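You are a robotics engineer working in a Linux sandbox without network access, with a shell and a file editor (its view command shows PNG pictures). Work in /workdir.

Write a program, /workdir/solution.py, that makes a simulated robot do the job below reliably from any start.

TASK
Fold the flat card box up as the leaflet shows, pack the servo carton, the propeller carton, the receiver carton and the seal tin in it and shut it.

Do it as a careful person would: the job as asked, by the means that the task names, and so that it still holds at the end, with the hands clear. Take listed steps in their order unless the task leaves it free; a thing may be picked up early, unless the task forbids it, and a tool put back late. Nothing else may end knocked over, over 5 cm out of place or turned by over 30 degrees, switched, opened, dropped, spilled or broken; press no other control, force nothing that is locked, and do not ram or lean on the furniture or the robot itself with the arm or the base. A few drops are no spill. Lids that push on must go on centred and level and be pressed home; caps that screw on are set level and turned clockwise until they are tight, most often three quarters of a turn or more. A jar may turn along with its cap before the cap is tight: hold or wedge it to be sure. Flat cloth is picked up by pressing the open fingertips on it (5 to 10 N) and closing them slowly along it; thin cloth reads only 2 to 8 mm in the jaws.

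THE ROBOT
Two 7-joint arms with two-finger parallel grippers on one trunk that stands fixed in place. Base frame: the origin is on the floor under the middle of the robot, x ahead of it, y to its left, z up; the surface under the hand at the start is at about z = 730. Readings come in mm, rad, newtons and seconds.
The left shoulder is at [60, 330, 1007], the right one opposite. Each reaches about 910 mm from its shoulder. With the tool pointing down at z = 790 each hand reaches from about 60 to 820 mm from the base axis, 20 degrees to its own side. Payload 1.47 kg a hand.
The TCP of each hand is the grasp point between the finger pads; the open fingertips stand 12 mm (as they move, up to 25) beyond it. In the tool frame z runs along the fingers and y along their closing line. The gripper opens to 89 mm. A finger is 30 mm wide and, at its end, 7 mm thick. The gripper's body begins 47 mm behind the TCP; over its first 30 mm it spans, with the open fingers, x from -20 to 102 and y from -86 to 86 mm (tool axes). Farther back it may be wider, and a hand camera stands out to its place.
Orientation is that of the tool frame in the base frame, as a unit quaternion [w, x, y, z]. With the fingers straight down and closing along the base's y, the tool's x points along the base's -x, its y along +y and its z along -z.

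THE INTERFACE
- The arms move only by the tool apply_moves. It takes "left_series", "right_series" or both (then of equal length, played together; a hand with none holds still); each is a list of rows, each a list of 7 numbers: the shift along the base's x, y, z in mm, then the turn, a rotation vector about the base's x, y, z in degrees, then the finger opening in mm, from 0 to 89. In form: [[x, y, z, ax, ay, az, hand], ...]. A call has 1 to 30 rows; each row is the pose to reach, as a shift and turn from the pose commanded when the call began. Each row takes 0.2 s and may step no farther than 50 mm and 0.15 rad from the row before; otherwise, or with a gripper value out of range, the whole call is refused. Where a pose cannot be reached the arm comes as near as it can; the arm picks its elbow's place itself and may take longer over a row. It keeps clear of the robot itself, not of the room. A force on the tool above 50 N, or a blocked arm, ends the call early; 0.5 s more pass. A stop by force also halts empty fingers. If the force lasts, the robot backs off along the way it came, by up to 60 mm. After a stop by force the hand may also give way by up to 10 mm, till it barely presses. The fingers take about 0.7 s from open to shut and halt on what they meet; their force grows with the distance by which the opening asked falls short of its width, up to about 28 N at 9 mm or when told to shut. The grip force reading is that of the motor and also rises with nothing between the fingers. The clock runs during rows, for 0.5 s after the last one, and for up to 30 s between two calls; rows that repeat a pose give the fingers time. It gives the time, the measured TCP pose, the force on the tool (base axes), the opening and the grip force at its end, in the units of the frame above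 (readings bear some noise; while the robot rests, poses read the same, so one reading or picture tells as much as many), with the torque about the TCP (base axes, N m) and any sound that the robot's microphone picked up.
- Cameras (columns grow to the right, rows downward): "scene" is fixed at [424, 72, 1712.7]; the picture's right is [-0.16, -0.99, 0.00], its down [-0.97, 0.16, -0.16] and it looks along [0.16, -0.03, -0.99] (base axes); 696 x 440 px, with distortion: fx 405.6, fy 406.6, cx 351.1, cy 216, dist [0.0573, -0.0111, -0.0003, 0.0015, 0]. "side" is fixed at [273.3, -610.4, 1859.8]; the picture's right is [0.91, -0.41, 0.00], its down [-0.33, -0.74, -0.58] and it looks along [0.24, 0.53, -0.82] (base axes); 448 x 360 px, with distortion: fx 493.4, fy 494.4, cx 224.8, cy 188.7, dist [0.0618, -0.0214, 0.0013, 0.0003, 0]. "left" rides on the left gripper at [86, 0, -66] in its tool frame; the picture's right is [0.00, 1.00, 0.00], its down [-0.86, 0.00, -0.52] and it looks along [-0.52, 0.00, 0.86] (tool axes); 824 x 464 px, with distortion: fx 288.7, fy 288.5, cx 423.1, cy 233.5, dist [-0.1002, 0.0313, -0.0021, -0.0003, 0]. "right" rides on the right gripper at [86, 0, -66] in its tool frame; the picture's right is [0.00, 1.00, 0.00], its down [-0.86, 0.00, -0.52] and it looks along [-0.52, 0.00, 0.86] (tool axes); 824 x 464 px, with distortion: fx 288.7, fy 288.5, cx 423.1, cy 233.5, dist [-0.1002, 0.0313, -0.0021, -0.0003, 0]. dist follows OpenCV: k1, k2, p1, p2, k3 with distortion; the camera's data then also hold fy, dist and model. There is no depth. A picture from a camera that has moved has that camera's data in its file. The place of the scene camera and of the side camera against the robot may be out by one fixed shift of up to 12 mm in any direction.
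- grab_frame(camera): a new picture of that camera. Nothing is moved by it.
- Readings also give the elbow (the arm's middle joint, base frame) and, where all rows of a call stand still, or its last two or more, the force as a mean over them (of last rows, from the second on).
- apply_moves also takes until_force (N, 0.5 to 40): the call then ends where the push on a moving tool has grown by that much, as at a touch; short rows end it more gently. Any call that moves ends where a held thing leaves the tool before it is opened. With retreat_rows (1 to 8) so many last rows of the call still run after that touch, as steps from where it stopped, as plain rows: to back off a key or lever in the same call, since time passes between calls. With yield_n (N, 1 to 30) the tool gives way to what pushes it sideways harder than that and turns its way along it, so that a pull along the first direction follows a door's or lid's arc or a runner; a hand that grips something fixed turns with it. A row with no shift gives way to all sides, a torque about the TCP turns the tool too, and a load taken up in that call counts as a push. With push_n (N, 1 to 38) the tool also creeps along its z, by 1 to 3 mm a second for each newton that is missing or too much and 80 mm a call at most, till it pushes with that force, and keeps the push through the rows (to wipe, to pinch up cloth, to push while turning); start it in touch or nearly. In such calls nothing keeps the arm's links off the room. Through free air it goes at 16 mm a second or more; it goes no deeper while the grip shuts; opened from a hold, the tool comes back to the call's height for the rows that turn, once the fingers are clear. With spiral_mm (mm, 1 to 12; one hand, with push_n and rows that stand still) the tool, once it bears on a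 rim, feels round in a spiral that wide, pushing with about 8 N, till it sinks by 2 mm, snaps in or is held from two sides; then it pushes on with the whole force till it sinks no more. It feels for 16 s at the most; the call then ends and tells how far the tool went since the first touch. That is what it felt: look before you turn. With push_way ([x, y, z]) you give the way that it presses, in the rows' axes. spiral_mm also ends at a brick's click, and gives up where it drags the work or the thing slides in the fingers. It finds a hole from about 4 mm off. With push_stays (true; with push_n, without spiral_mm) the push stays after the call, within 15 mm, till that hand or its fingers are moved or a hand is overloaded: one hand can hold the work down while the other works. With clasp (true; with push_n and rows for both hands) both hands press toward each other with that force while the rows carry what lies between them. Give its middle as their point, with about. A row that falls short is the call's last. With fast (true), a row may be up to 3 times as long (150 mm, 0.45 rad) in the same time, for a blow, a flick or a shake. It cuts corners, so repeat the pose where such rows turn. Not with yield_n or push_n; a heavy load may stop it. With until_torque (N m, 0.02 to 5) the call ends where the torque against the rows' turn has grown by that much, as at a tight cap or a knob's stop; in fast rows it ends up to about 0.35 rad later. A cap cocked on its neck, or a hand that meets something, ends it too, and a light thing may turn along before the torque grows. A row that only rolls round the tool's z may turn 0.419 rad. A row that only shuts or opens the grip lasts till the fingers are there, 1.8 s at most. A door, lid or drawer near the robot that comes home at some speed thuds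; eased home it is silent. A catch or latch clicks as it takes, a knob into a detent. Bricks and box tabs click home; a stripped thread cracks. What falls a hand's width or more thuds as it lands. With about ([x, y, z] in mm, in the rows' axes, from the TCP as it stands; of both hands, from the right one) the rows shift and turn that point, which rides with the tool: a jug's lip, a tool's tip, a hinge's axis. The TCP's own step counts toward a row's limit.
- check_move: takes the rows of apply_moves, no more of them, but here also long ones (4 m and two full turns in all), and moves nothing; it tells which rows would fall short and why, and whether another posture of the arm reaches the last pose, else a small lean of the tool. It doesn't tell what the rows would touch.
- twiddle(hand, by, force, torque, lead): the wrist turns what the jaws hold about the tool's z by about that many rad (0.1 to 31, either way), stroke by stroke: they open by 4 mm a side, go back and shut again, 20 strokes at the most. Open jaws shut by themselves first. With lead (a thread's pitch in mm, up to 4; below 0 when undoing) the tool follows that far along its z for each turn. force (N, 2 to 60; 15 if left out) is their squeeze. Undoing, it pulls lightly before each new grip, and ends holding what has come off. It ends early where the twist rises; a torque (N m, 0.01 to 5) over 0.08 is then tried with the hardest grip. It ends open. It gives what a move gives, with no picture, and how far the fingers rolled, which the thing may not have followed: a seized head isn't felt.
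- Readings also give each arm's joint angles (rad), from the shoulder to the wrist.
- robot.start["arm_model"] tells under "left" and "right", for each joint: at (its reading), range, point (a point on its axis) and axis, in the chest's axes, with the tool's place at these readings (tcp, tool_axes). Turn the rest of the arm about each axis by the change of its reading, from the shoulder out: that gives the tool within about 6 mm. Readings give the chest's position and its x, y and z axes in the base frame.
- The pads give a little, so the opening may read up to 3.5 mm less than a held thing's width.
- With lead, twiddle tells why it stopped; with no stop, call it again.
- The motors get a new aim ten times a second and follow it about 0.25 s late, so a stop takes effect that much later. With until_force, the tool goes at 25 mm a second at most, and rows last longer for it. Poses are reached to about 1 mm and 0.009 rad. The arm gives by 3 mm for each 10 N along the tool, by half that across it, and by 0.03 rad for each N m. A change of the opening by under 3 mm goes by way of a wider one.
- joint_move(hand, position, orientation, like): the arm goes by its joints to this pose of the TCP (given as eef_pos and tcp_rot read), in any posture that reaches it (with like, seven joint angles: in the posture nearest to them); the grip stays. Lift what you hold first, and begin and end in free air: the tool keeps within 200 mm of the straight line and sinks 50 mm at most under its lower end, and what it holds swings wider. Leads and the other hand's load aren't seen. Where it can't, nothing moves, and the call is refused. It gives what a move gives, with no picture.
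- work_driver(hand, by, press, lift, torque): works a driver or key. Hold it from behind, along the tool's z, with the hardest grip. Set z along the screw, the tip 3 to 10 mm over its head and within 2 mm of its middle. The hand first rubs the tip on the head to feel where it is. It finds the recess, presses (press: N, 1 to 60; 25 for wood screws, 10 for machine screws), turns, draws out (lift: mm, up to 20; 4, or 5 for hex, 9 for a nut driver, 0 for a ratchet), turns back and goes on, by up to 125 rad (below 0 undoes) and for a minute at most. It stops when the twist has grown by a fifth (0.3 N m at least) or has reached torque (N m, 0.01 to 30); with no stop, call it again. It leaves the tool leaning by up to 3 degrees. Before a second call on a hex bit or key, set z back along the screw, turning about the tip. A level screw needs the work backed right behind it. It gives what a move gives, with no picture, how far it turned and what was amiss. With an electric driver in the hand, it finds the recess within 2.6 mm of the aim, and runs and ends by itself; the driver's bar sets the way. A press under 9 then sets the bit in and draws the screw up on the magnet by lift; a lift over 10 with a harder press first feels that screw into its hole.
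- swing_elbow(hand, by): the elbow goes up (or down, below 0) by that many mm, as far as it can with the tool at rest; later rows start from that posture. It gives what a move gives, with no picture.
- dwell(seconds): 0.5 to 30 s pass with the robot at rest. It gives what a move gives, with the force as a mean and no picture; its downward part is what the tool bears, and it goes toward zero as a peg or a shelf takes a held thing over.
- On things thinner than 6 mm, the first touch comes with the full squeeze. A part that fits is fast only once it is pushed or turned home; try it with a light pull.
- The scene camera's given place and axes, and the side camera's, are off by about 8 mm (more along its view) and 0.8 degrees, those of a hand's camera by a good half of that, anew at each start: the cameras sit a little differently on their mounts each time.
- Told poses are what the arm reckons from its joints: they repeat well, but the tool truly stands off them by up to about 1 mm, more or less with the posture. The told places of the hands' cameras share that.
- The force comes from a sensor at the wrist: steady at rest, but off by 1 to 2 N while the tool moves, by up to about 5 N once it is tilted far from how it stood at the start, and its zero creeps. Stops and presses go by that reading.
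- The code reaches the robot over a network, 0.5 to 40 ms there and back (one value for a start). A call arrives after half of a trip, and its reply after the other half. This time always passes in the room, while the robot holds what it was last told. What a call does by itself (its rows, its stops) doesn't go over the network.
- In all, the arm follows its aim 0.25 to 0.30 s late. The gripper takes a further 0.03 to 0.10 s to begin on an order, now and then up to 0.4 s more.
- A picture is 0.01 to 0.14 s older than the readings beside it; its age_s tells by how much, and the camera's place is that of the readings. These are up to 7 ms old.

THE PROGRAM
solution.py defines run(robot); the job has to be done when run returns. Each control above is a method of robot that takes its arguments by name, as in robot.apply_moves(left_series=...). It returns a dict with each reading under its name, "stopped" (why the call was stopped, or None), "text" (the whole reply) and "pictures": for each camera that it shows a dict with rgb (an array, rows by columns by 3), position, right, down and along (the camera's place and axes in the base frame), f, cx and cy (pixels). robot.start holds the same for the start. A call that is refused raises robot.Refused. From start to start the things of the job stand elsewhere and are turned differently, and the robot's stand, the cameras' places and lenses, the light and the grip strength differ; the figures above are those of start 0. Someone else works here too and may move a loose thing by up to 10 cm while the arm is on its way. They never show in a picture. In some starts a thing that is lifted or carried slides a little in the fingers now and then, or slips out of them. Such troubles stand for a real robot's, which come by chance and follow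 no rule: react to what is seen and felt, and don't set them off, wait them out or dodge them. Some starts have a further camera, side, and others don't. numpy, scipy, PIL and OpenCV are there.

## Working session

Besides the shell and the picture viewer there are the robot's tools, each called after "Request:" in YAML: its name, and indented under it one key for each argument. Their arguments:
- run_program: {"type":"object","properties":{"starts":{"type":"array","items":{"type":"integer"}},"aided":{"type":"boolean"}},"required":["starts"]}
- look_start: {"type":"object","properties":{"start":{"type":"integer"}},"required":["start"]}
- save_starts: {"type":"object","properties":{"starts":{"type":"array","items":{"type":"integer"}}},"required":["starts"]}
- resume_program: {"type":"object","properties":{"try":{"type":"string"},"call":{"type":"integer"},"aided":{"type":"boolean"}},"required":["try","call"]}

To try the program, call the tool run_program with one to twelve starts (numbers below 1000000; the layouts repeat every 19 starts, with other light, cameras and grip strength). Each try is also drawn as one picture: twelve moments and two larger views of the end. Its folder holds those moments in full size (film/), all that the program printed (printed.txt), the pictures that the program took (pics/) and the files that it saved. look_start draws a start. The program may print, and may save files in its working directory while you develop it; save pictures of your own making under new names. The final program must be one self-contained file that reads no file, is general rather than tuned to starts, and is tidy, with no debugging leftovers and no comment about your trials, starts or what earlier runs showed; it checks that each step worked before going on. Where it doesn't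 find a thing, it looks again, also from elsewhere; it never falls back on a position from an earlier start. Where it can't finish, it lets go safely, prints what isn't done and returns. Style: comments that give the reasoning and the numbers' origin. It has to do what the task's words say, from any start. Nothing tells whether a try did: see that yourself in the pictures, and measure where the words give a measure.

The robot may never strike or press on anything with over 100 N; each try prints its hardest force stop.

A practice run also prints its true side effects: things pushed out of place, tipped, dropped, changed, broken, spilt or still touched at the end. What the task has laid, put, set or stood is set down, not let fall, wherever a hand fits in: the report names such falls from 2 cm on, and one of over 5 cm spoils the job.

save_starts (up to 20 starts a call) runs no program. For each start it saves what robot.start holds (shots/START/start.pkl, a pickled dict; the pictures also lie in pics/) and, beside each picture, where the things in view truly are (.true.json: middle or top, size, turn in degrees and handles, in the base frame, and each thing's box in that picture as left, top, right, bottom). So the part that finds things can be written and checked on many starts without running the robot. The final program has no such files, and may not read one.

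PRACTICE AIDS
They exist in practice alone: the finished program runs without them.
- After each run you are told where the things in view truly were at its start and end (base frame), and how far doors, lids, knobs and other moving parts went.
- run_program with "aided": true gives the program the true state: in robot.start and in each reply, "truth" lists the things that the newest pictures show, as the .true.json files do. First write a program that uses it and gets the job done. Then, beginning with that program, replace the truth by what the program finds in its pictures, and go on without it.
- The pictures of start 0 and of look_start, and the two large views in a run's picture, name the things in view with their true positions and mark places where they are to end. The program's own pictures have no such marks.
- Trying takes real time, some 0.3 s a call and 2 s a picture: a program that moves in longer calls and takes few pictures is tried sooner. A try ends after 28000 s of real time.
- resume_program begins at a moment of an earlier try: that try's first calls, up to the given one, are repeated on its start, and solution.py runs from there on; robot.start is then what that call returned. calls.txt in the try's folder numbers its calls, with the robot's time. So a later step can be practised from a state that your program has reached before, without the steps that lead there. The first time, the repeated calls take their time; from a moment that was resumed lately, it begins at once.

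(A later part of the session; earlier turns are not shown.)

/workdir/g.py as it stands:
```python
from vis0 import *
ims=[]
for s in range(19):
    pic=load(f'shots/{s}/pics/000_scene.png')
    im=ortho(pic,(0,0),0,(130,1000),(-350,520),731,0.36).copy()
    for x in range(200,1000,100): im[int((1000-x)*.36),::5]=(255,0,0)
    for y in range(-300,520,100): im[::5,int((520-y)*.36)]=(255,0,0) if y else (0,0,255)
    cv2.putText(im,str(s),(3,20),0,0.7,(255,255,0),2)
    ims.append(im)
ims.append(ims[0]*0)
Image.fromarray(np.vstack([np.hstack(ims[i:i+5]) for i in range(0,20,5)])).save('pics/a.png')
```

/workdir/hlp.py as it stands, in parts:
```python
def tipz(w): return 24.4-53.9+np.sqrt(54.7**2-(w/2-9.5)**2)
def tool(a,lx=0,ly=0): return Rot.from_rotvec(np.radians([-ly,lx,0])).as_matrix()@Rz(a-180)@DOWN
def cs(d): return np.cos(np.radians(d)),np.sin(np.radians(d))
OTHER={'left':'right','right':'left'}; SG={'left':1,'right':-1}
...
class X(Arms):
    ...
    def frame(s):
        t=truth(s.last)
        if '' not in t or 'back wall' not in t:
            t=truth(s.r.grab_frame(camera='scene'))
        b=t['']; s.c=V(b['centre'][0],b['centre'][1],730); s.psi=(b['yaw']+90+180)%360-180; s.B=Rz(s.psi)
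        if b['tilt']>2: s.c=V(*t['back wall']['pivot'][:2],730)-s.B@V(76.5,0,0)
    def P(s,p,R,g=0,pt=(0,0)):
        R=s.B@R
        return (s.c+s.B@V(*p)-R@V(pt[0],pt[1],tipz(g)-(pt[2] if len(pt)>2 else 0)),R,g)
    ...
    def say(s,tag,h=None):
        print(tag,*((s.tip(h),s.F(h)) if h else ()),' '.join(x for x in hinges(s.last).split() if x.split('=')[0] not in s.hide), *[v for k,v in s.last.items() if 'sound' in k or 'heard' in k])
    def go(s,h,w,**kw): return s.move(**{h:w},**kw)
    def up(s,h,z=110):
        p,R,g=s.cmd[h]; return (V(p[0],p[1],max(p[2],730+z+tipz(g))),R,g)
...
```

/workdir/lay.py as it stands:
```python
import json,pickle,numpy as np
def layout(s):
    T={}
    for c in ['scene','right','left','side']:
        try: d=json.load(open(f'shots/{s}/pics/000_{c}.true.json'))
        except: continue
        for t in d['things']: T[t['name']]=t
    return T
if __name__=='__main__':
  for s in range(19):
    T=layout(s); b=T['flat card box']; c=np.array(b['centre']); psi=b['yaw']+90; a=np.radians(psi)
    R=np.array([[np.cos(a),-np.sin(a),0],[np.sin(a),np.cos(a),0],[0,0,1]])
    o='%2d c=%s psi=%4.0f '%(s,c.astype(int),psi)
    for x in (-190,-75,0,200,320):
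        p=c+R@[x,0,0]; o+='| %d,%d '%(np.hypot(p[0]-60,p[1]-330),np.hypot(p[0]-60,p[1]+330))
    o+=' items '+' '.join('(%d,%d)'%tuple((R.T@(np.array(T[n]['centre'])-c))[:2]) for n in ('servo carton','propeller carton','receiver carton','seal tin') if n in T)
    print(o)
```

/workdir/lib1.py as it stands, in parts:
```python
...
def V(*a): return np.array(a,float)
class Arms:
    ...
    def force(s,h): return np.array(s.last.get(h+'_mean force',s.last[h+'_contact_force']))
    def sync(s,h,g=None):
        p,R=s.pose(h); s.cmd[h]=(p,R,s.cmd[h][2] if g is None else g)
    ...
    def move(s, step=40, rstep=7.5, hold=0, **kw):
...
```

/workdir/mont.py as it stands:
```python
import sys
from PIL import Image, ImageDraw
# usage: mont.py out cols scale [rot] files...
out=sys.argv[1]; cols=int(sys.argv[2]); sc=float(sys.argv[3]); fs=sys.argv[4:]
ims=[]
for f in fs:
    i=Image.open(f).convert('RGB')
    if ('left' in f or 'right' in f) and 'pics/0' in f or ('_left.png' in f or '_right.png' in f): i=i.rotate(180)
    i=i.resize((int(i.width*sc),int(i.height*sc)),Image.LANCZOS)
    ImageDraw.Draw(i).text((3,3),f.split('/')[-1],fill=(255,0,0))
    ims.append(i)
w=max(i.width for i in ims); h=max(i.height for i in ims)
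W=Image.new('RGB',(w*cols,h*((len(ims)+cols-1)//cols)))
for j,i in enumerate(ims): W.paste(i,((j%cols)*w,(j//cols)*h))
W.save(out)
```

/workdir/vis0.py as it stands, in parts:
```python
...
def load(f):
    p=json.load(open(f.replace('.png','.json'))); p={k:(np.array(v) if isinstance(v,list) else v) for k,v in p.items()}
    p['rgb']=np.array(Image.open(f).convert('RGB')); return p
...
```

View /workdir/start0/pics/000_scene.png

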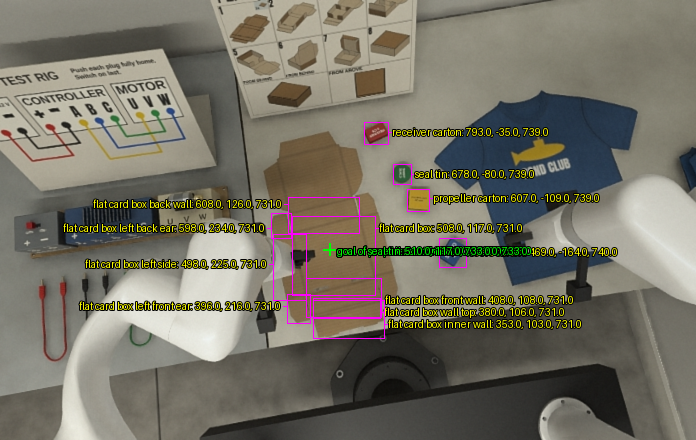

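View /workdir/runs/025_start0/film.png

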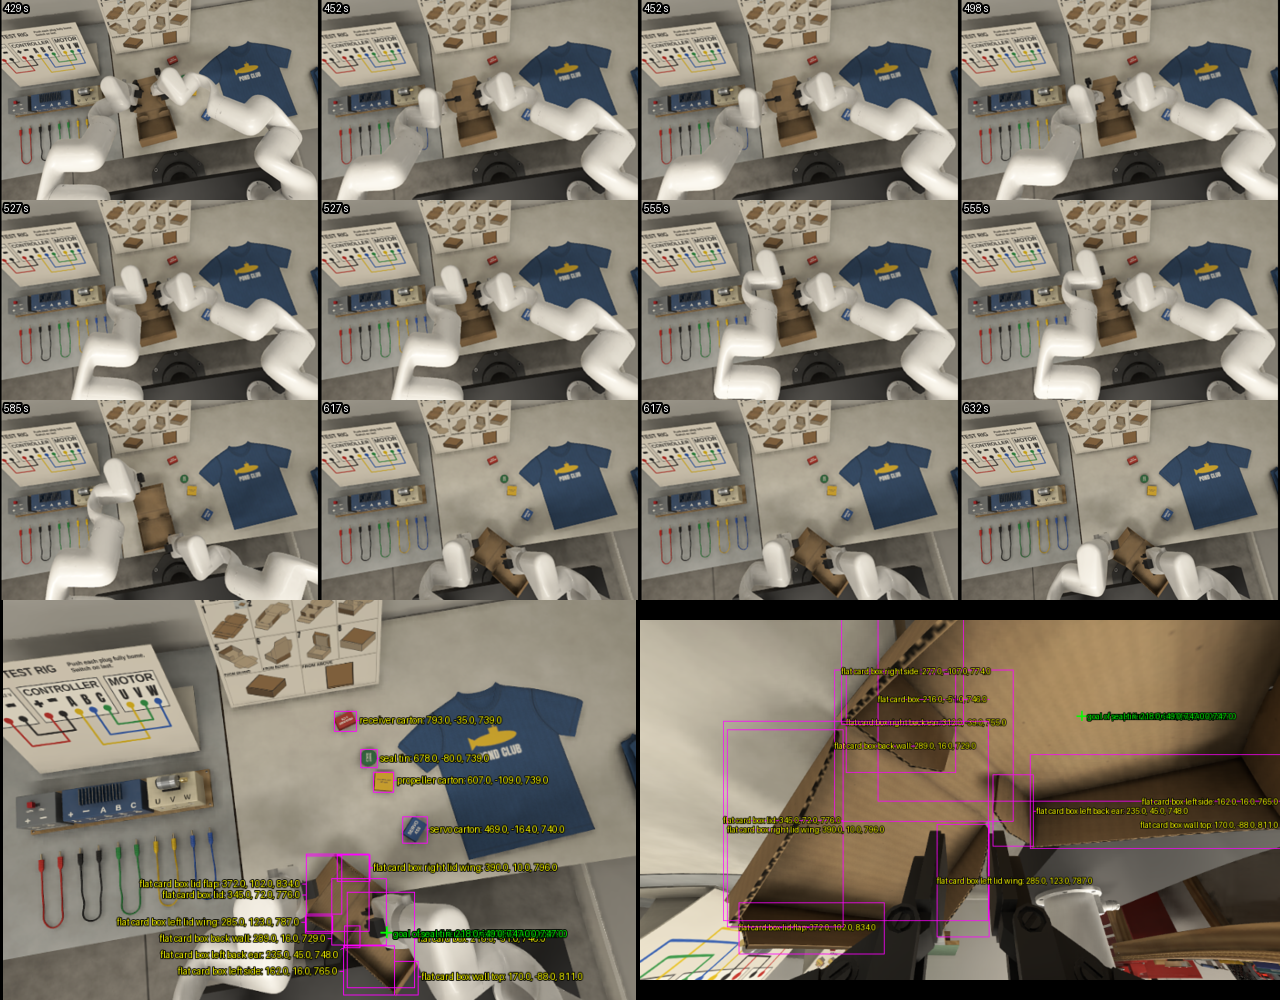

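```bash
cd /workdir; sed -n 150,215p runs/025_start0/calls.txt | cut -c1-160; ls pics | head -50
```

```text
150 391.3 s apply_moves
151 392.9 s apply_moves
152 395.4 s apply_moves
153 398.0 s apply_moves
154 403.4 s apply_moves
155 428.9 s dwell
156 431.3 s apply_moves
157 435.4 s apply_moves
158 437.2 s apply_moves
159 438.9 s apply_moves
160 440.3 s apply_moves
161 441.5 s apply_moves
162 443.9 s apply_moves
163 449.2 s apply_moves
164 451.0 s apply_moves
165 452.5 s apply_moves
166 453.3 s apply_moves
167 455.4 s apply_moves
168 456.8 s apply_moves
169 460.6 s apply_moves
170 462.2 s apply_moves
171 464.8 s apply_moves
172 467.4 s apply_moves
173 472.7 s apply_moves
174 498.3 s dwell
175 500.6 s apply_moves
176 502.4 s apply_moves
177 504.6 s apply_moves
178 506.5 s apply_moves
179 507.2 s apply_moves
180 509.6 s apply_moves
181 510.8 s apply_moves
182 514.6 s apply_moves
183 516.1 s apply_moves
184 518.7 s apply_moves
185 521.3 s apply_moves
186 526.9 s apply_moves
187 552.4 s dwell
188 555.1 s apply_moves
189 556.5 s apply_moves
190 557.7 s apply_moves
191 559.7 s apply_moves
192 563.0 s apply_moves
193 565.8 s apply_moves
194 567.3 s apply_moves
195 569.1 s apply_moves
196 570.9 s apply_moves
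197 572.7 s apply_moves
198 574.5 s apply_moves
199 576.9 s apply_moves
200 577.9 s apply_moves
201 582.5 s apply_moves
202 584.1 s apply_moves
203 585.5 s apply_moves
204 588.4 s apply_moves
205 591.4 s apply_moves
206 593.6 s apply_moves
207 595.4 s apply_moves
208 596.8 s apply_moves
209 599.5 s apply_moves
210 601.7 s apply_moves
211 603.7 s apply_moves
212 605.7 s apply_moves
213 605.7 s grab_frame
214 607.0 s apply_moves
215 609.2 s apply_moves
a.png
b.png
m.png
sc0.png
sc12.png
sc18.png
sc6.png
```

```bash
cd /workdir; for r in runs/00[2-6]*; do echo $r; ls $r/pics 2>/dev/null | grep png | head -12; done; cat shots/0/pics/000_scene.true.json | python3 -c "
import json,sys
d=json.load(sys.stdin)
print({k:v for k,v in d.items() if k!='things'})
for t in d['things']: print(t)
"
```

```text
runs/002_start0
000_left.png
000_right.png
000_scene.png
000_side.png
002_left.png
004_left.png
007_left.png
009_left.png
011_left.png
015_left.png
018_left.png
020_left.png
runs/003_start0
000_left.png
000_right.png
000_scene.png
000_side.png
008_left.png
010_left.png
013_left.png
015_left.png
017_left.png
020_left.png
024_side.png
025_scene.png
runs/004_start0
000_left.png
000_right.png
000_scene.png
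000_side.png
013_left.png
026_left.png
027_right.png
053_left.png
054_right.png
runs/005_start0
000_left.png
000_right.png
000_scene.png
000_side.png
013_left.png
026_left.png
027_right.png
053_left.png
054_right.png
runs/006_start0
000_left.png
000_right.png
000_scene.png
000_side.png
014_left.png
026_left.png
027_right.png
053_left.png
054_right.png
{'time_s': 0.0}
{'name': 'flat card box', 'centre': [508.0, 117.0, 731.0], 'size': [168.0, 153.0, 3.0], 'yaw': -85.0, 'tilt': 0, 'foot_top_z': [730.0, 733.0], 'box': [292, 216, 375, 295]}
{'name': 'servo carton', 'centre': [469.0, -164.0, 740.0], 'size': [54.0, 40.0, 20.0], 'yaw': -42.0, 'tilt': 0, 'foot_top_z': [730.0, 750.0], 'box': [439, 238, 466, 267]}
{'name': 'flat card box inside', 'top': [510.0, 117.0, 733.0], 'size': [141.0, 116.0], 'yaw': -85.0}
{'name': 'propeller carton', 'centre': [607.0, -109.0, 739.0], 'size': [48.0, 48.0, 19.0], 'yaw': -103.0, 'tilt': 0, 'foot_top_z': [730.0, 749.0], 'box': [407, 189, 429, 211]}
{'name': 'receiver carton', 'centre': [793.0, -35.0, 739.0], 'size': [52.0, 34.0, 18.0], 'yaw': 106.0, 'tilt': 0, 'foot_top_z': [730.0, 748.0], 'box': [364, 122, 388, 144]}
{'name': 'seal tin', 'centre': [678.0, -80.0, 739.0], 'size': [45.0, 45.0, 19.0], 'yaw': 170.0, 'tilt': 0, 'foot_top_z': [730.0, 749.0], 'box': [393, 164, 411, 184]}
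{'name': 'flat card box left side', 'centre': [498.0, 225.0, 731.0], 'moves': 'turns', 'axis': [1.0, 0.09, 0.0], 'pivot': [500.0, 201.0, 731.0], 'now': 0.0, 'shut_open': [90.0, 0.0], 'box': [273, 234, 306, 300]}
{'name': 'flat card box left front ear', 'centre': [396.0, 216.0, 731.0], 'handles': [[374.0, 204.0, 731.0]], 'moves': 'turns', 'axis': [-0.09, 1.0, 0.0], 'pivot': [425.0, 219.0, 731.0], 'now': -0.0, 'shut_open': [90.0, 0.0], 'box': [287, 294, 310, 323]}
{'name': 'flat card box left back ear', 'centre': [598.0, 234.0, 731.0], 'handles': [[619.0, 226.0, 731.0]], 'moves': 'turns', 'axis': [0.09, -1.0, 0.0], 'pivot': [571.0, 232.0, 731.0], 'now': 0.0, 'shut_open': [90.0, 0.0], 'box': [271, 213, 291, 238]}
{'name': 'flat card box front wall', 'centre': [408.0, 108.0, 731.0], 'moves': 'turns', 'axis': [-0.09, 1.0, 0.0], 'pivot': [432.0, 110.0, 731.0], 'now': -0.0, 'shut_open': [90.0, 0.0], 'box': [306, 278, 381, 317]}
{'name': 'blue test plug', 'centre': [537.0, 367.0, 736.0], 'size': [11.0, 11.0, 45.0], 'yaw': 90.0, 'tilt': 90, 'foot_top_z': [730.0, 741.0]}
{'name': 'flat card box back wall', 'centre': [608.0, 126.0, 731.0], 'moves': 'turns', 'axis': [0.09, -1.0, 0.0], 'pivot': [584.0, 124.0, 731.0], 'now': -0.0, 'shut_open': [90.0, 0.0], 'box': [288, 197, 359, 233]}
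{'name': 'flat card box wall top', 'centre': [380.0, 106.0, 731.0], 'moves': 'turns', 'axis': [-0.09, 1.0, 0.0], 'pivot': [384.0, 106.0, 731.0], 'now': -0.0, 'shut_open': [90.0, 0.0], 'box': [313, 298, 380, 318]}
{'name': 'blue test lead', 'centre': [442.0, 391.0, 733.0], 'corners': [[387.0, 407.0, 732.0], [383.0, 376.0, 732.0], [516.0, 367.0, 736.0], [516.0, 413.0, 736.0]], 'top_z': 736.0}
{'name': 'flat card box inner wall', 'centre': [353.0, 103.0, 731.0], 'handles': [[338.0, 102.0, 731.0]], 'moves': 'turns', 'axis': [-0.09, 1.0, 0.0], 'pivot': [377.0, 105.0, 731.0], 'now': 0.0, 'shut_open': [90.0, 0.0], 'box': [313, 300, 384, 338]}
{'name': 'blue test plug', 'centre': [537.0, 413.0, 736.0], 'size': [11.0, 11.0, 45.0], 'yaw': 90.0, 'tilt': 90, 'foot_top_z': [730.0, 741.0]}
```

```bash
cd /workdir; python3 mont.py pics/m.png 2 0.8 runs/002_start0/pics/0{02,04,07,09,11,15}_left.png
```

```text
(no output)
```

View /workdir/pics/m.png

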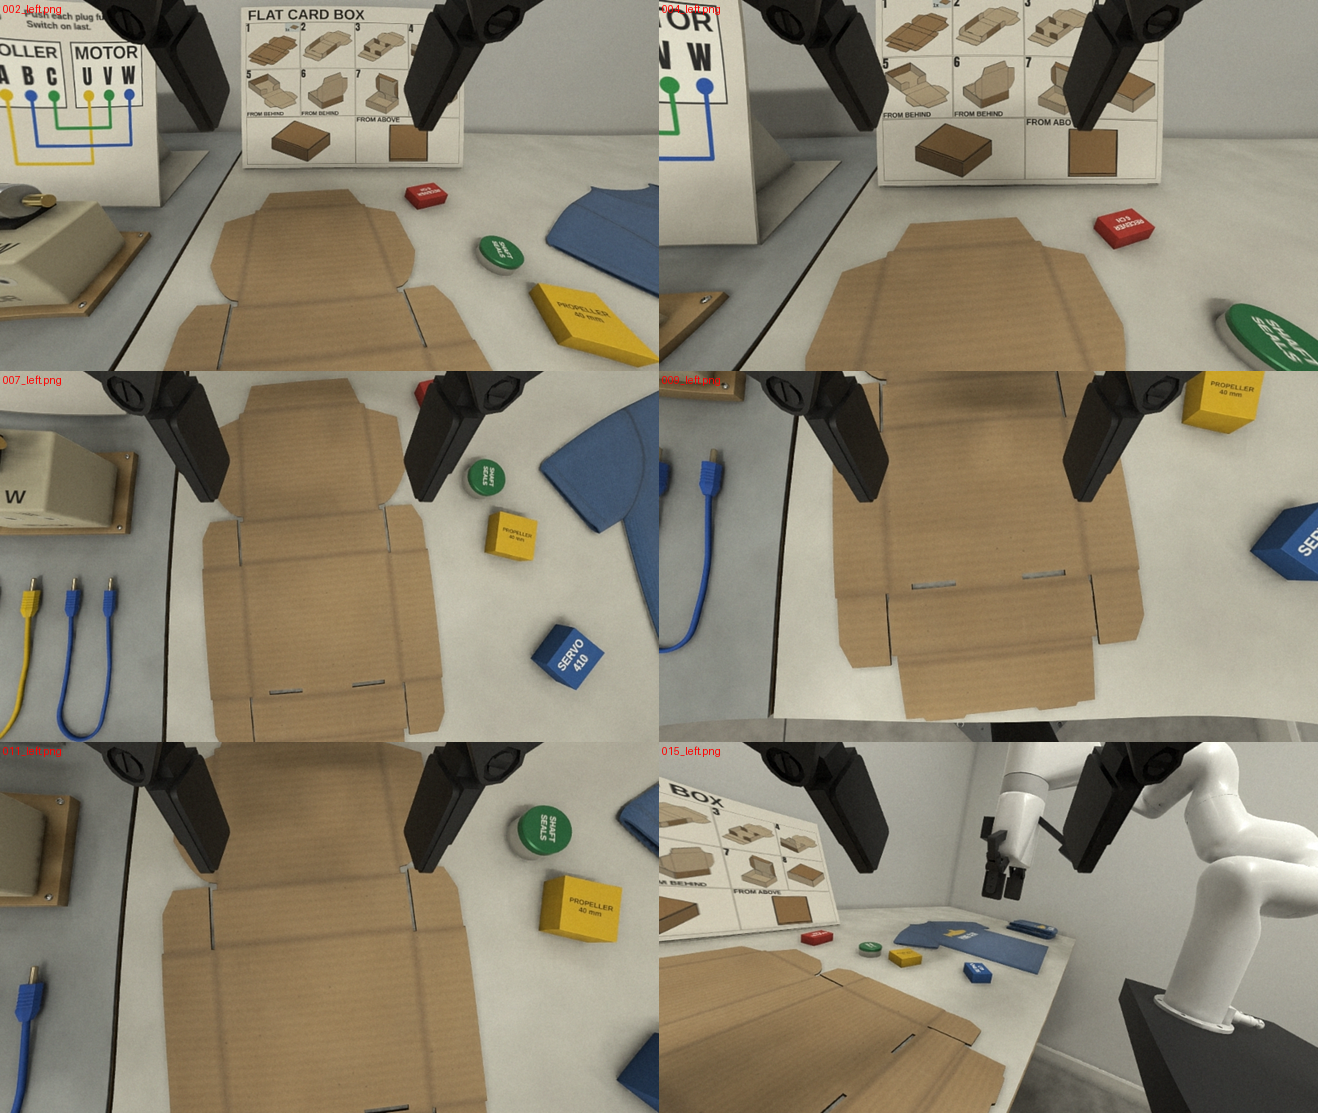

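```bash
cd /workdir; cat > /tmp/it.py <<'E'
import sys; sys.path.insert(0,'/workdir')
from lay import *
for s in range(19):
    T=layout(s); b=T['flat card box']; c=np.array(b['centre']); psi=b['yaw']+90
    o='%2d c=%s psi=%4.0f '%(s,c[:2].astype(int),psi)
    for n in ('servo carton','propeller carton','receiver carton','seal tin'):
        if n not in T: o+='| none '; continue
        p=T[n]['centre']; o+='| (%d,%d) y%d L%d R%d '%(p[0],p[1],T[n]['yaw']%180,np.hypot(p[0]-60,p[1]-330),np.hypot(p[0]-60,p[1]+330))
    print(o)
    print('     ',[T[n]['size'] for n in ('servo carton','propeller carton','receiver carton','seal tin','flat card box') if n in T]) if s in (0,5,11) else 0
E
python3 /tmp/it.py; python3 g.py
```

```text
 0 c=[508 117] psi=   5 | (469,-164) y138 L641 R441 | (607,-109) y77 L701 R589 | (793,-35) y106 L818 R790 | (678,-80) y170 L741 R666 
      [[54.0, 40.0, 20.0], [48.0, 48.0, 19.0], [52.0, 34.0, 18.0], [45.0, 45.0, 19.0], [168.0, 153.0, 3.0]]
 1 c=[379 185] psi=  25 | (433,-2) y111 L499 R496 | (681,26) y123 L691 R715 | (455,-104) y101 L586 R455 | (568,-75) y131 L649 R568 
 2 c=[426  51] psi= -25 | (343,-259) y176 L653 R291 | (467,-161) y172 L637 R440 | (529,-191) y94 L701 R489 | (675,-186) y40 L802 R631 
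 3 c=[399  28] psi=  -9 | (384,-225) y179 L642 R340 | (438,-156) y73 L615 R416 | (551,-195) y49 L718 R509 | (712,-149) y113 L809 R676 
 4 c=[508 176] psi= -15 | (407,-118) y108 L566 R406 | (385,-25) y43 L481 R445 | (323,44) y2 L388 R457 | (614,-42) y110 L667 R624 
 5 c=[424 156] psi=  15 | (282,-158) y179 L536 R280 | (406,-58) y94 L519 R440 | (595,0) y20 L628 R628 | (561,-84) y19 L649 R558 
      [[54.0, 40.0, 20.0], [48.0, 48.0, 19.0], [52.0, 34.0, 18.0], [45.0, 45.0, 19.0], [168.0, 153.0, 3.0]]
 6 c=[447 163] psi=  -6 | (294,-159) y65 L542 R289 | (355,-16) y6 L454 R430 | (474,-173) y169 L651 R442 | (563,-130) y88 L681 R541 
 7 c=[498  75] psi= -13 | (376,-257) y162 L666 R324 | (422,-117) y91 L575 R420 | (484,-111) y98 L611 R477 | (632,-196) y23 L777 R587 
 8 c=[403 139] psi= -16 | (345,-114) y51 L527 R357 | (428,-146) y92 L601 R411 | (274,-25) y1 L414 R372 | (585,-116) y179 L688 R566 
 9 c=[506  58] psi= -26 | (453,-274) y111 L720 R396 | (515,-193) y39 L693 R475 | (349,-206) y112 L608 R314 | (704,-228) y144 L852 R652 
10 c=[430  57] psi=  28 | (368,-238) y22 L646 R321 | (278,-164) y144 L539 R274 | (562,-173) y114 L710 R525 | (468,-282) y50 L735 R410 
11 c=[343 236] psi=   0 | (265,47) y145 L349 R429 | (432,-2) y174 L498 R495 | (538,17) y46 L571 R590 | (624,4) y53 L651 R655 
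      [[54.0, 40.0, 20.0], [48.0, 48.0, 19.0], [52.0, 34.0, 18.0], [45.0, 45.0, 19.0], [168.0, 153.0, 3.0]]
12 c=[389 165] psi=  -8 | (286,-154) y179 L534 R286 | (384,-30) y79 L484 R441 | (414,-125) y71 L576 R409 | (565,-91) y131 L657 R558 
13 c=[354 197] psi=  -6 | (310,-108) y19 L504 R334 | (560,-27) y33 L614 R584 | (434,-79) y151 L554 R450 | (649,51) y84 L651 R701 
14 c=[382 152] psi=  -8 | (316,-38) y87 L448 R388 | (428,-104) y174 L569 R431 | (512,-73) y86 L605 R519 | (714,-107) y144 L786 R690 
15 c=[497 269] psi= -17 | (311,117) y145 L329 R512 | (398,-25) y168 L490 R455 | (695,-3) y61 L717 R714 | (490,35) y170 L521 R564 
16 c=[471  90] psi=   9 | (400,-110) y85 L556 R404 | (596,-180) y82 L739 R556 | (654,-53) y15 L706 R655 | (537,-94) y98 L638 R532 
17 c=[565 140] psi=  13 | (359,63) y94 L400 R493 | (797,-45) y45 L826 R790 | (432,-139) y11 L598 R418 | (634,-46) y33 L686 R640 
18 c=[362 238] psi=   4 | (274,-16) y115 L406 R379 | (397,0) y10 L471 R471 | (648,21) y177 L664 R684 | (518,-8) y48 L569 R559 
```

View /workdir/pics/a.png

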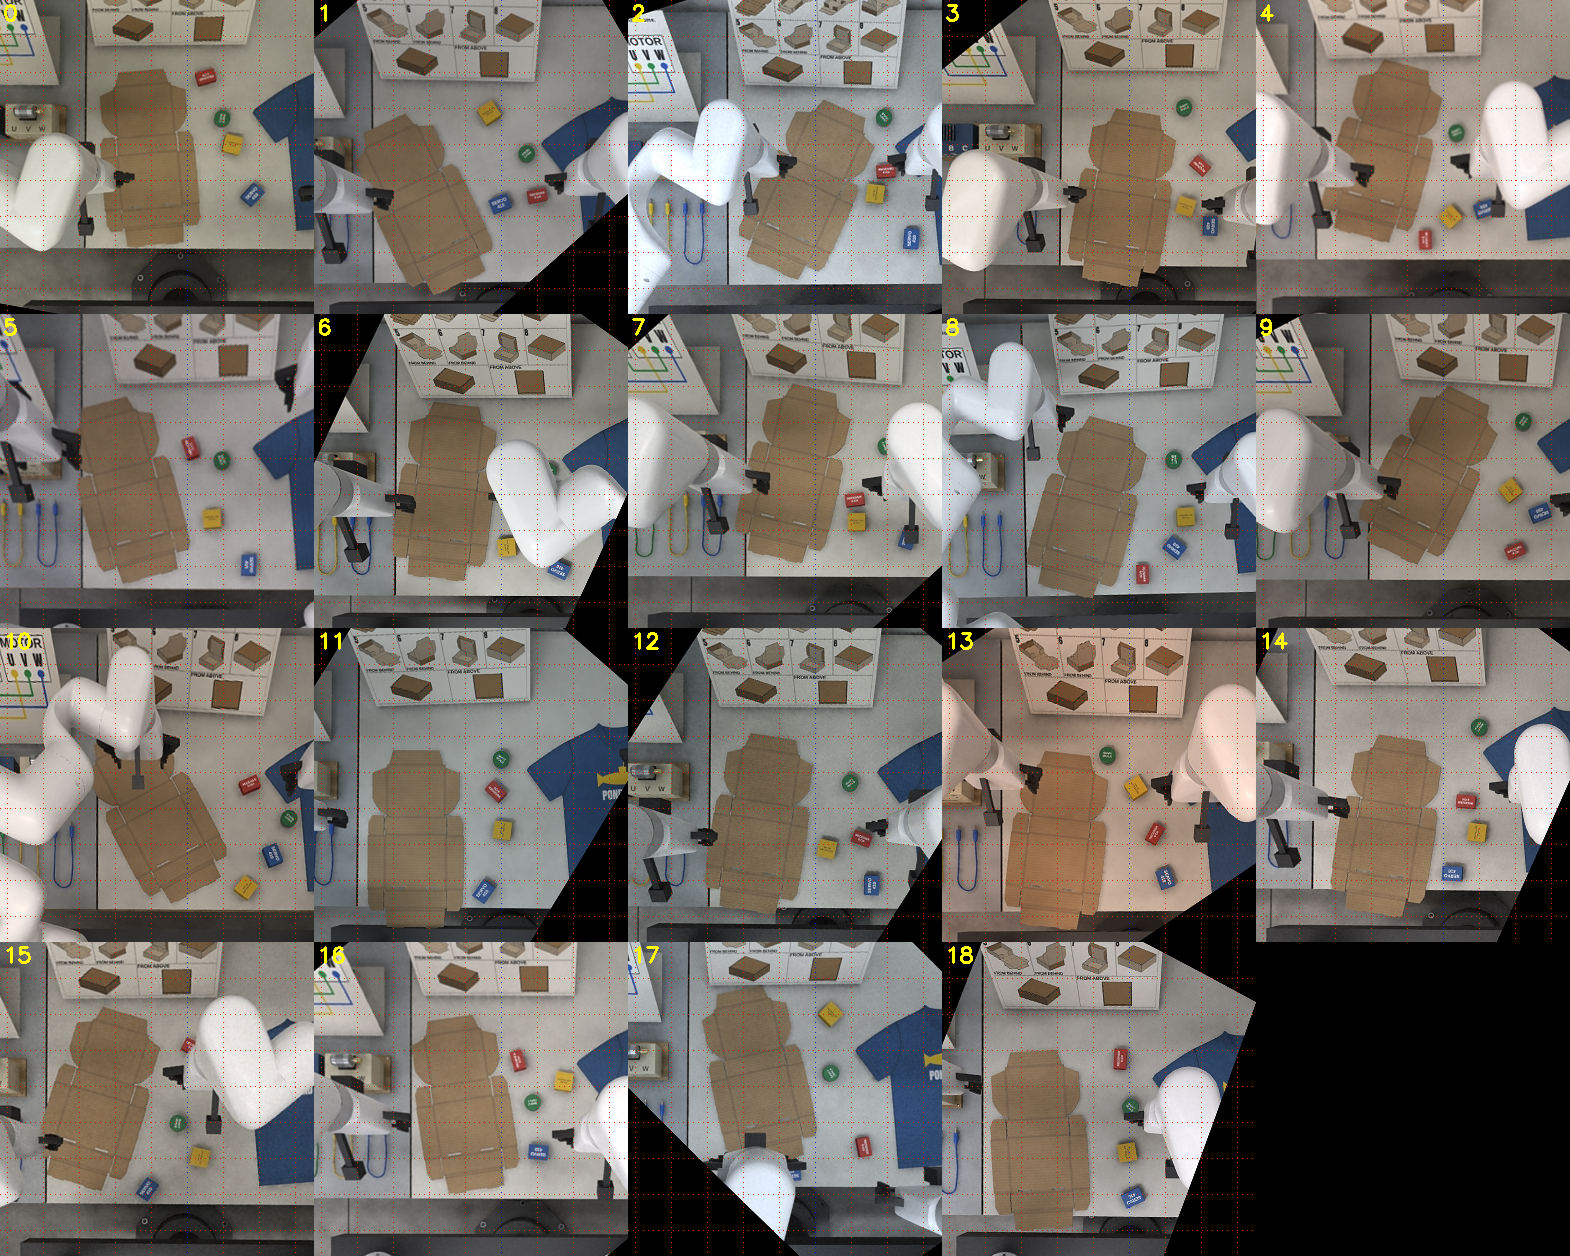

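```bash
cd /workdir; cat > f_pack.py <<'E'
SLOT={'servo carton':(-28,32,40,20),'receiver carton':(-28,-32,34,18),'propeller carton':(31,35,48,19),'seal tin':(31,-35,45,19)}
def pack(A,T,names):
    h='right'
    for n in names:
        t=T[n]; x,y,wd,ht=SLOT[n]; p=V(t['centre'][0],t['centre'][1],730+6)
        a=(t['yaw']+90)%180-90
        if n=='seal tin': a=0
        if n=='propeller carton': a=(a+45)%90-45
        R=tool(a); g=wd+16
        def W(z,g): return (p+V(0,0,z+tipz(wd)),R,g)
        A.go(h,[A.up(h,100),W(100,g),W(30,g)]); A.go(h,W(0,g),step=10,hold=1)
        A.go(h,W(0,0),hold=1); f0=A.force(h); print(n,A.last['right_gripper_width'],A.last['right_finger_force'],f0)
        A.go(h,W(70,0),hold=3); print('weight',A.force(h))
        def B(z,g): return (A.c+A.B@V(x,y,9+z+tipz(wd)),A.B@tool(0),g)
        A.go(h,[B(70,0),B(8,0)],hold=1); A.go(h,B(-3,0),until_force=2,step=3); print('touch',A.cmd[h][0][2]-B(0,0)[0][2])
        p,R,_=A.cmd[h]; A.go(h,(p,R,wd+6),hold=2); A.go(h,B(90,wd+6)); A.say('put',h)
def shut(A,w='left',y=35):
    o=OTHER[w]; s=SG[w]
    RH=tool(-90*s,-20,-20*s)
    def H(x,z): return A.P((x,-s*20,z),RH,0,(-15,0))
    def at(bw,ld,off=0,r=110):
        c,n=cs(bw); h=V(76.5+48.4*c,1.5+48.4*n); t=bw+ld; c,n=cs(t); d=V(c,n); N=V(n,-c)
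        if t<=90: e=h+142.8*d; p=V(e[0]+1.5+12.5+off,e[1]-32)
        else: p=h+r*d+(4.75+off)*N+V(3.25+np.interp(t,[90,125],[6,0]),-3.25)
        return A.P((p[0],s*10,p[1]),tool(90*s,0,15*s),0,(15,0))
    A.move(**{o:[A.up(o,150),H(-95,110),H(-95,30)],w:[A.up(w,190),A.P((250,s*y,190),tool(90*s),0),at(40,0,15)]})
    A.go(o,H(-85,30),hold=2); A.say('stop',o)
    for c in [(40,0),(60,5),(80,10),(88,20),(88,32),(89,45),(90,55),(90,62),(90,68)]:
        A.go(w,at(*c),step=8,hold=2); A.say(c,w)
    A.r.grab_frame(camera=w);A.r.grab_frame(camera=o)
    A.go(o,[H(-88,30),H(-88,72)],hold=1); A.say('up',o)
    for x in (-76,-72,-68):
        A.go(o,H(x,72),step=3,hold=2); A.say(('flap',x),o)
    for c in (72,75,78):
        A.move(**{w:at(90,c),o:H(-68,np.interp(c,[68,75,78],[72,60,57]))},step=3,hold=2); A.say(c,w); A.say(c,o)
    A.go(o,[H(-90,60),H(-110,100)],step=10,hold=1); A.say('gone',w)
    for c in [(90,82),(90,85),(90,88),(90,90),(90,91.5)]:
        A.go(w,at(*c),step=5,hold=2); A.say(c,w)
    A.last=A.r.dwell(seconds=5)
    for off in (3,10,30,80): A.go(w,at(90,90,off),step=5,hold=3); A.say(('off',off),w)
    A.last=A.r.dwell(seconds=20); A.say('later')
E
cat > exp.py <<'E'
def run(robot):
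    A=X(robot); A.sync('left',30); A.sync('right',0); A.hide=('LFE','RFE','FW','WT','IW','LBE','RBE')
    A.frame()
    A.go('left',A.P((50,260,200),tool(90),0))
    T={'servo carton':dict(centre=(469,-164),yaw=-42),'propeller carton':dict(centre=(607,-109),yaw=77),'seal tin':dict(centre=(678,-80),yaw=0)}
    pack(A,T,list(T)); robot.grab_frame(camera='right')
    A.go('right',[A.P((-90,-100,150),tool(-90),0)]); A.frame()
    shut(A)
    robot.grab_frame(camera='left');robot.grab_frame(camera='right')
E
cat lib1.py hlp.py f_pack.py exp.py > solution.py
```

```text
(no output)
```

Request:
resume_program:
  try: "025_start0"
  call: 199
  aided: true

```text
start 0: the program crashed; ended at 630 s after 28 calls; force stops 0; side effects: spares servo on the floor; spares propeller on the floor; spares box right dust is still touched; picture: runs/026_start0/film.png
truly, at the start (base frame, mm): flat card box middle [508.0, 117.0, 731.0], turned -85.0 degrees; servo carton middle [469.0, -164.0, 740.0], turned -42.0 degrees; flat card box inside top [510.0, 117.0, 733.0], turned -85.0 degrees; propeller carton middle [607.0, -109.0, 739.0], turned -103.0 degrees; receiver carton middle [793.0, -35.0, 739.0], turned 106.0 degrees; seal tin middle [678.0, -80.0, 739.0], turned 170.0 degrees; flat card box left side middle [498.0, 225.0, 731.0], turned to 0.0 degrees (shut 90.0, open 0.0); flat card box left front ear middle [396.0, 216.0, 731.0], turned to -0.0 degrees (shut 90.0, open 0.0); flat card box left back ear middle [598.0, 234.0, 731.0], turned to 0.0 degrees (shut 90.0, open 0.0); flat card box front wall middle [408.0, 108.0, 731.0], turned to -0.0 degrees (shut 90.0, open 0.0); blue test plug middle [537.0, 367.0, 736.0], turned 90.0 degrees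; flat card box back wall middle [608.0, 126.0, 731.0], turned to -0.0 degrees (shut 90.0, open 0.0); flat card box wall top middle [380.0, 106.0, 731.0], turned to -0.0 degrees (shut 90.0, open 0.0); blue test lead middle [442.0, 391.0, 733.0]; flat card box inner wall middle [353.0, 103.0, 731.0], turned to 0.0 degrees (shut 90.0, open 0.0); blue test plug middle [537.0, 413.0, 736.0], turned 90.0 degrees
truly, at the end (base frame, mm): flat card box middle [229.0, 204.0, 93.0], turned -75.0 degrees; servo carton middle [182.0, 181.0, 10.0], turned 174.0 degrees; flat card box inside top [227.0, 203.0, 92.0], turned -75.0 degrees; propeller carton middle [183.0, 88.0, 9.0], turned -87.0 degrees; receiver carton middle [793.0, -35.0, 739.0], turned 106.0 degrees; seal tin middle [452.0, 71.0, 739.0], turned 174.0 degrees; blue test lead middle [442.0, 391.0, 733.0]; blue test plug middle [537.0, 367.0, 736.0], turned 90.0 degrees; blue test plug middle [537.0, 413.0, 736.0], turned 90.0 degrees; yellow test lead middle [442.0, 485.0, 733.0]; yellow test plug middle [537.0, 462.0, 736.0], turned 90.0 degrees; yellow test plug middle [537.0, 508.0, 736.0], turned 90.0 degrees; green test plug middle [537.0, 557.0, 736.0], turned 90.0 degrees; green test lead middle [441.0, 580.0, 733.0]
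truly, parts that move: flat card box left side turns from 90 (shut) to 0 (open) degrees: 0 at the start, 0 to 90.1 on the way, 90.1 at the end; flat card box left front ear turns from 90 (shut) to 0 (open) degrees: -0 at the start, -0 to -0 on the way, -0 at the end; flat card box left back ear turns from 90 (shut) to 0 (open) degrees: 0 at the start, 0 to 86.6 on the way, 86.4 at the end; flat card box front wall turns from 90 (shut) to 0 (open) degrees: -0 at the start, -0 to 89.5 on the way, 89.5 at the end; flat card box back wall turns from 90 (shut) to 0 (open) degrees: -0 at the start, -16 to 39.7 on the way, -14.7 at the end; flat card box wall top turns from 90 (shut) to 0 (open) degrees: -0 at the start, -0 to 81.9 on the way, 81.9 at the end; flat card box inner wall turns from 90 (shut) to 0 (open) degrees: 0 at the start, 0 to 0 on the way, 0 at the end; flat card box right lid wing turns from 90 (shut) to 0 (open) degrees: 97.6 at the start, 65.8 to 97.6 on the way, 86.9 at the end
servo carton 40.0 27.8 [-0.1  0.3  0.2]
weight [-0.4  0.  -0. ]
touch 0.01722808945135057
put [-28.2  32.   99.5] [-0.2  0.1  0.1] [417, 122, 731] 1.0 t0 LS=90 RS=89 BW=39 LW=97 LID=-1 RW=95
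propeller carton 47.2 27.9 [-0.2  0.2  0.2]
weight [-0.4  0.   0.2]
touch 0.35684878583765567
put [30.7 34.8 99.7] [-0.2  0.   0.1] [415, 130, 731] 5.0 t0 BW=40 LS=90 RS=89 LID=-1 LW=97 RW=97 FL=84
seal tin 47.2 28.0 [-0.3  0.   2.5]
weight [-0.5  0.1 -0.7]
touch 7.867241742969895
put [ 31.  -35.3  99.1] [-2.   0.5 -1.1] [298, 115, 638] 6.0 t80 RW=87 FL=72 LID=-43 BW=-15 LW=97
Traceback (most recent call last):
  File "solution.py", line 200, in run
    A.go('right',[A.P((-90,-100,150),tool(-90),0)]); A.frame()
                                                     ~~~~~~~^^
  File "solution.py", line 130, in frame
    if b['tilt']>2: s.c=V(*t['back wall']['pivot'][:2],730)-s.B@V(76.5,0,0)
                           ~^^^^^^^^^^^^^
KeyError: 'back wall'
```

View /workdir/runs/026_start0/film.png

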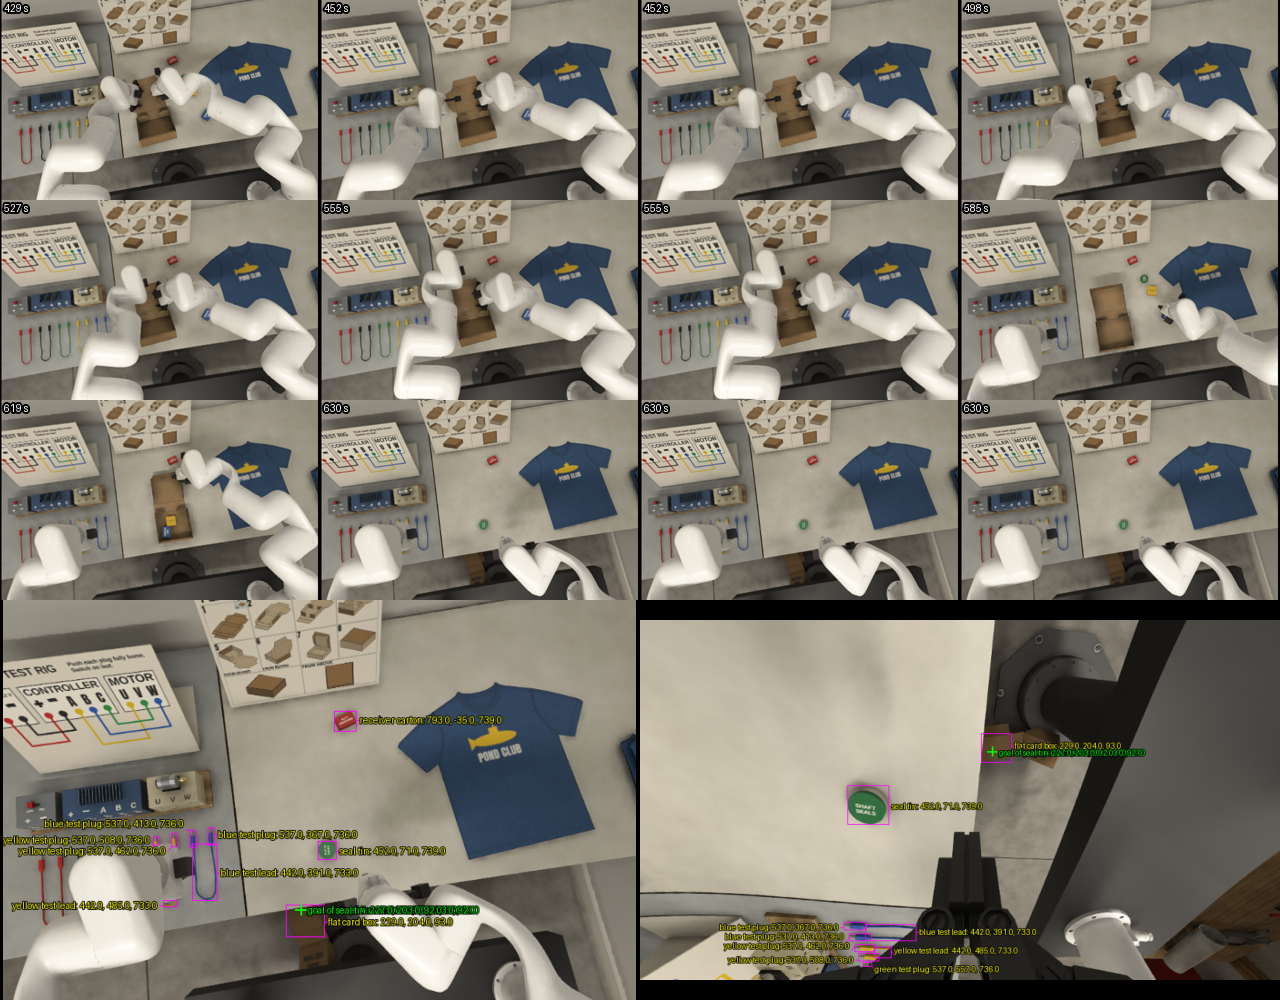

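```bash
cd /workdir; python3 - <<'E'
s=open('f_pack.py').read()
s=s.replace("A.go(h,[A.up(h,100),W(100,g),W(30,g)])","A.go(h,[A.up(h,100),A.P((0,-220,100),tool(0),g),W(100,g),W(30,g)])")
s=s.replace("A.go(h,[B(70,0),B(8,0)],hold=1)","A.go(h,[A.P((x,-200,75),tool(0),0),B(62,0),B(8,0)],hold=1)")
open('f_pack.py','w').write(s)
E
cat lib1.py hlp.py f_pack.py exp.py > solution.py
```

```text
(no output)
```

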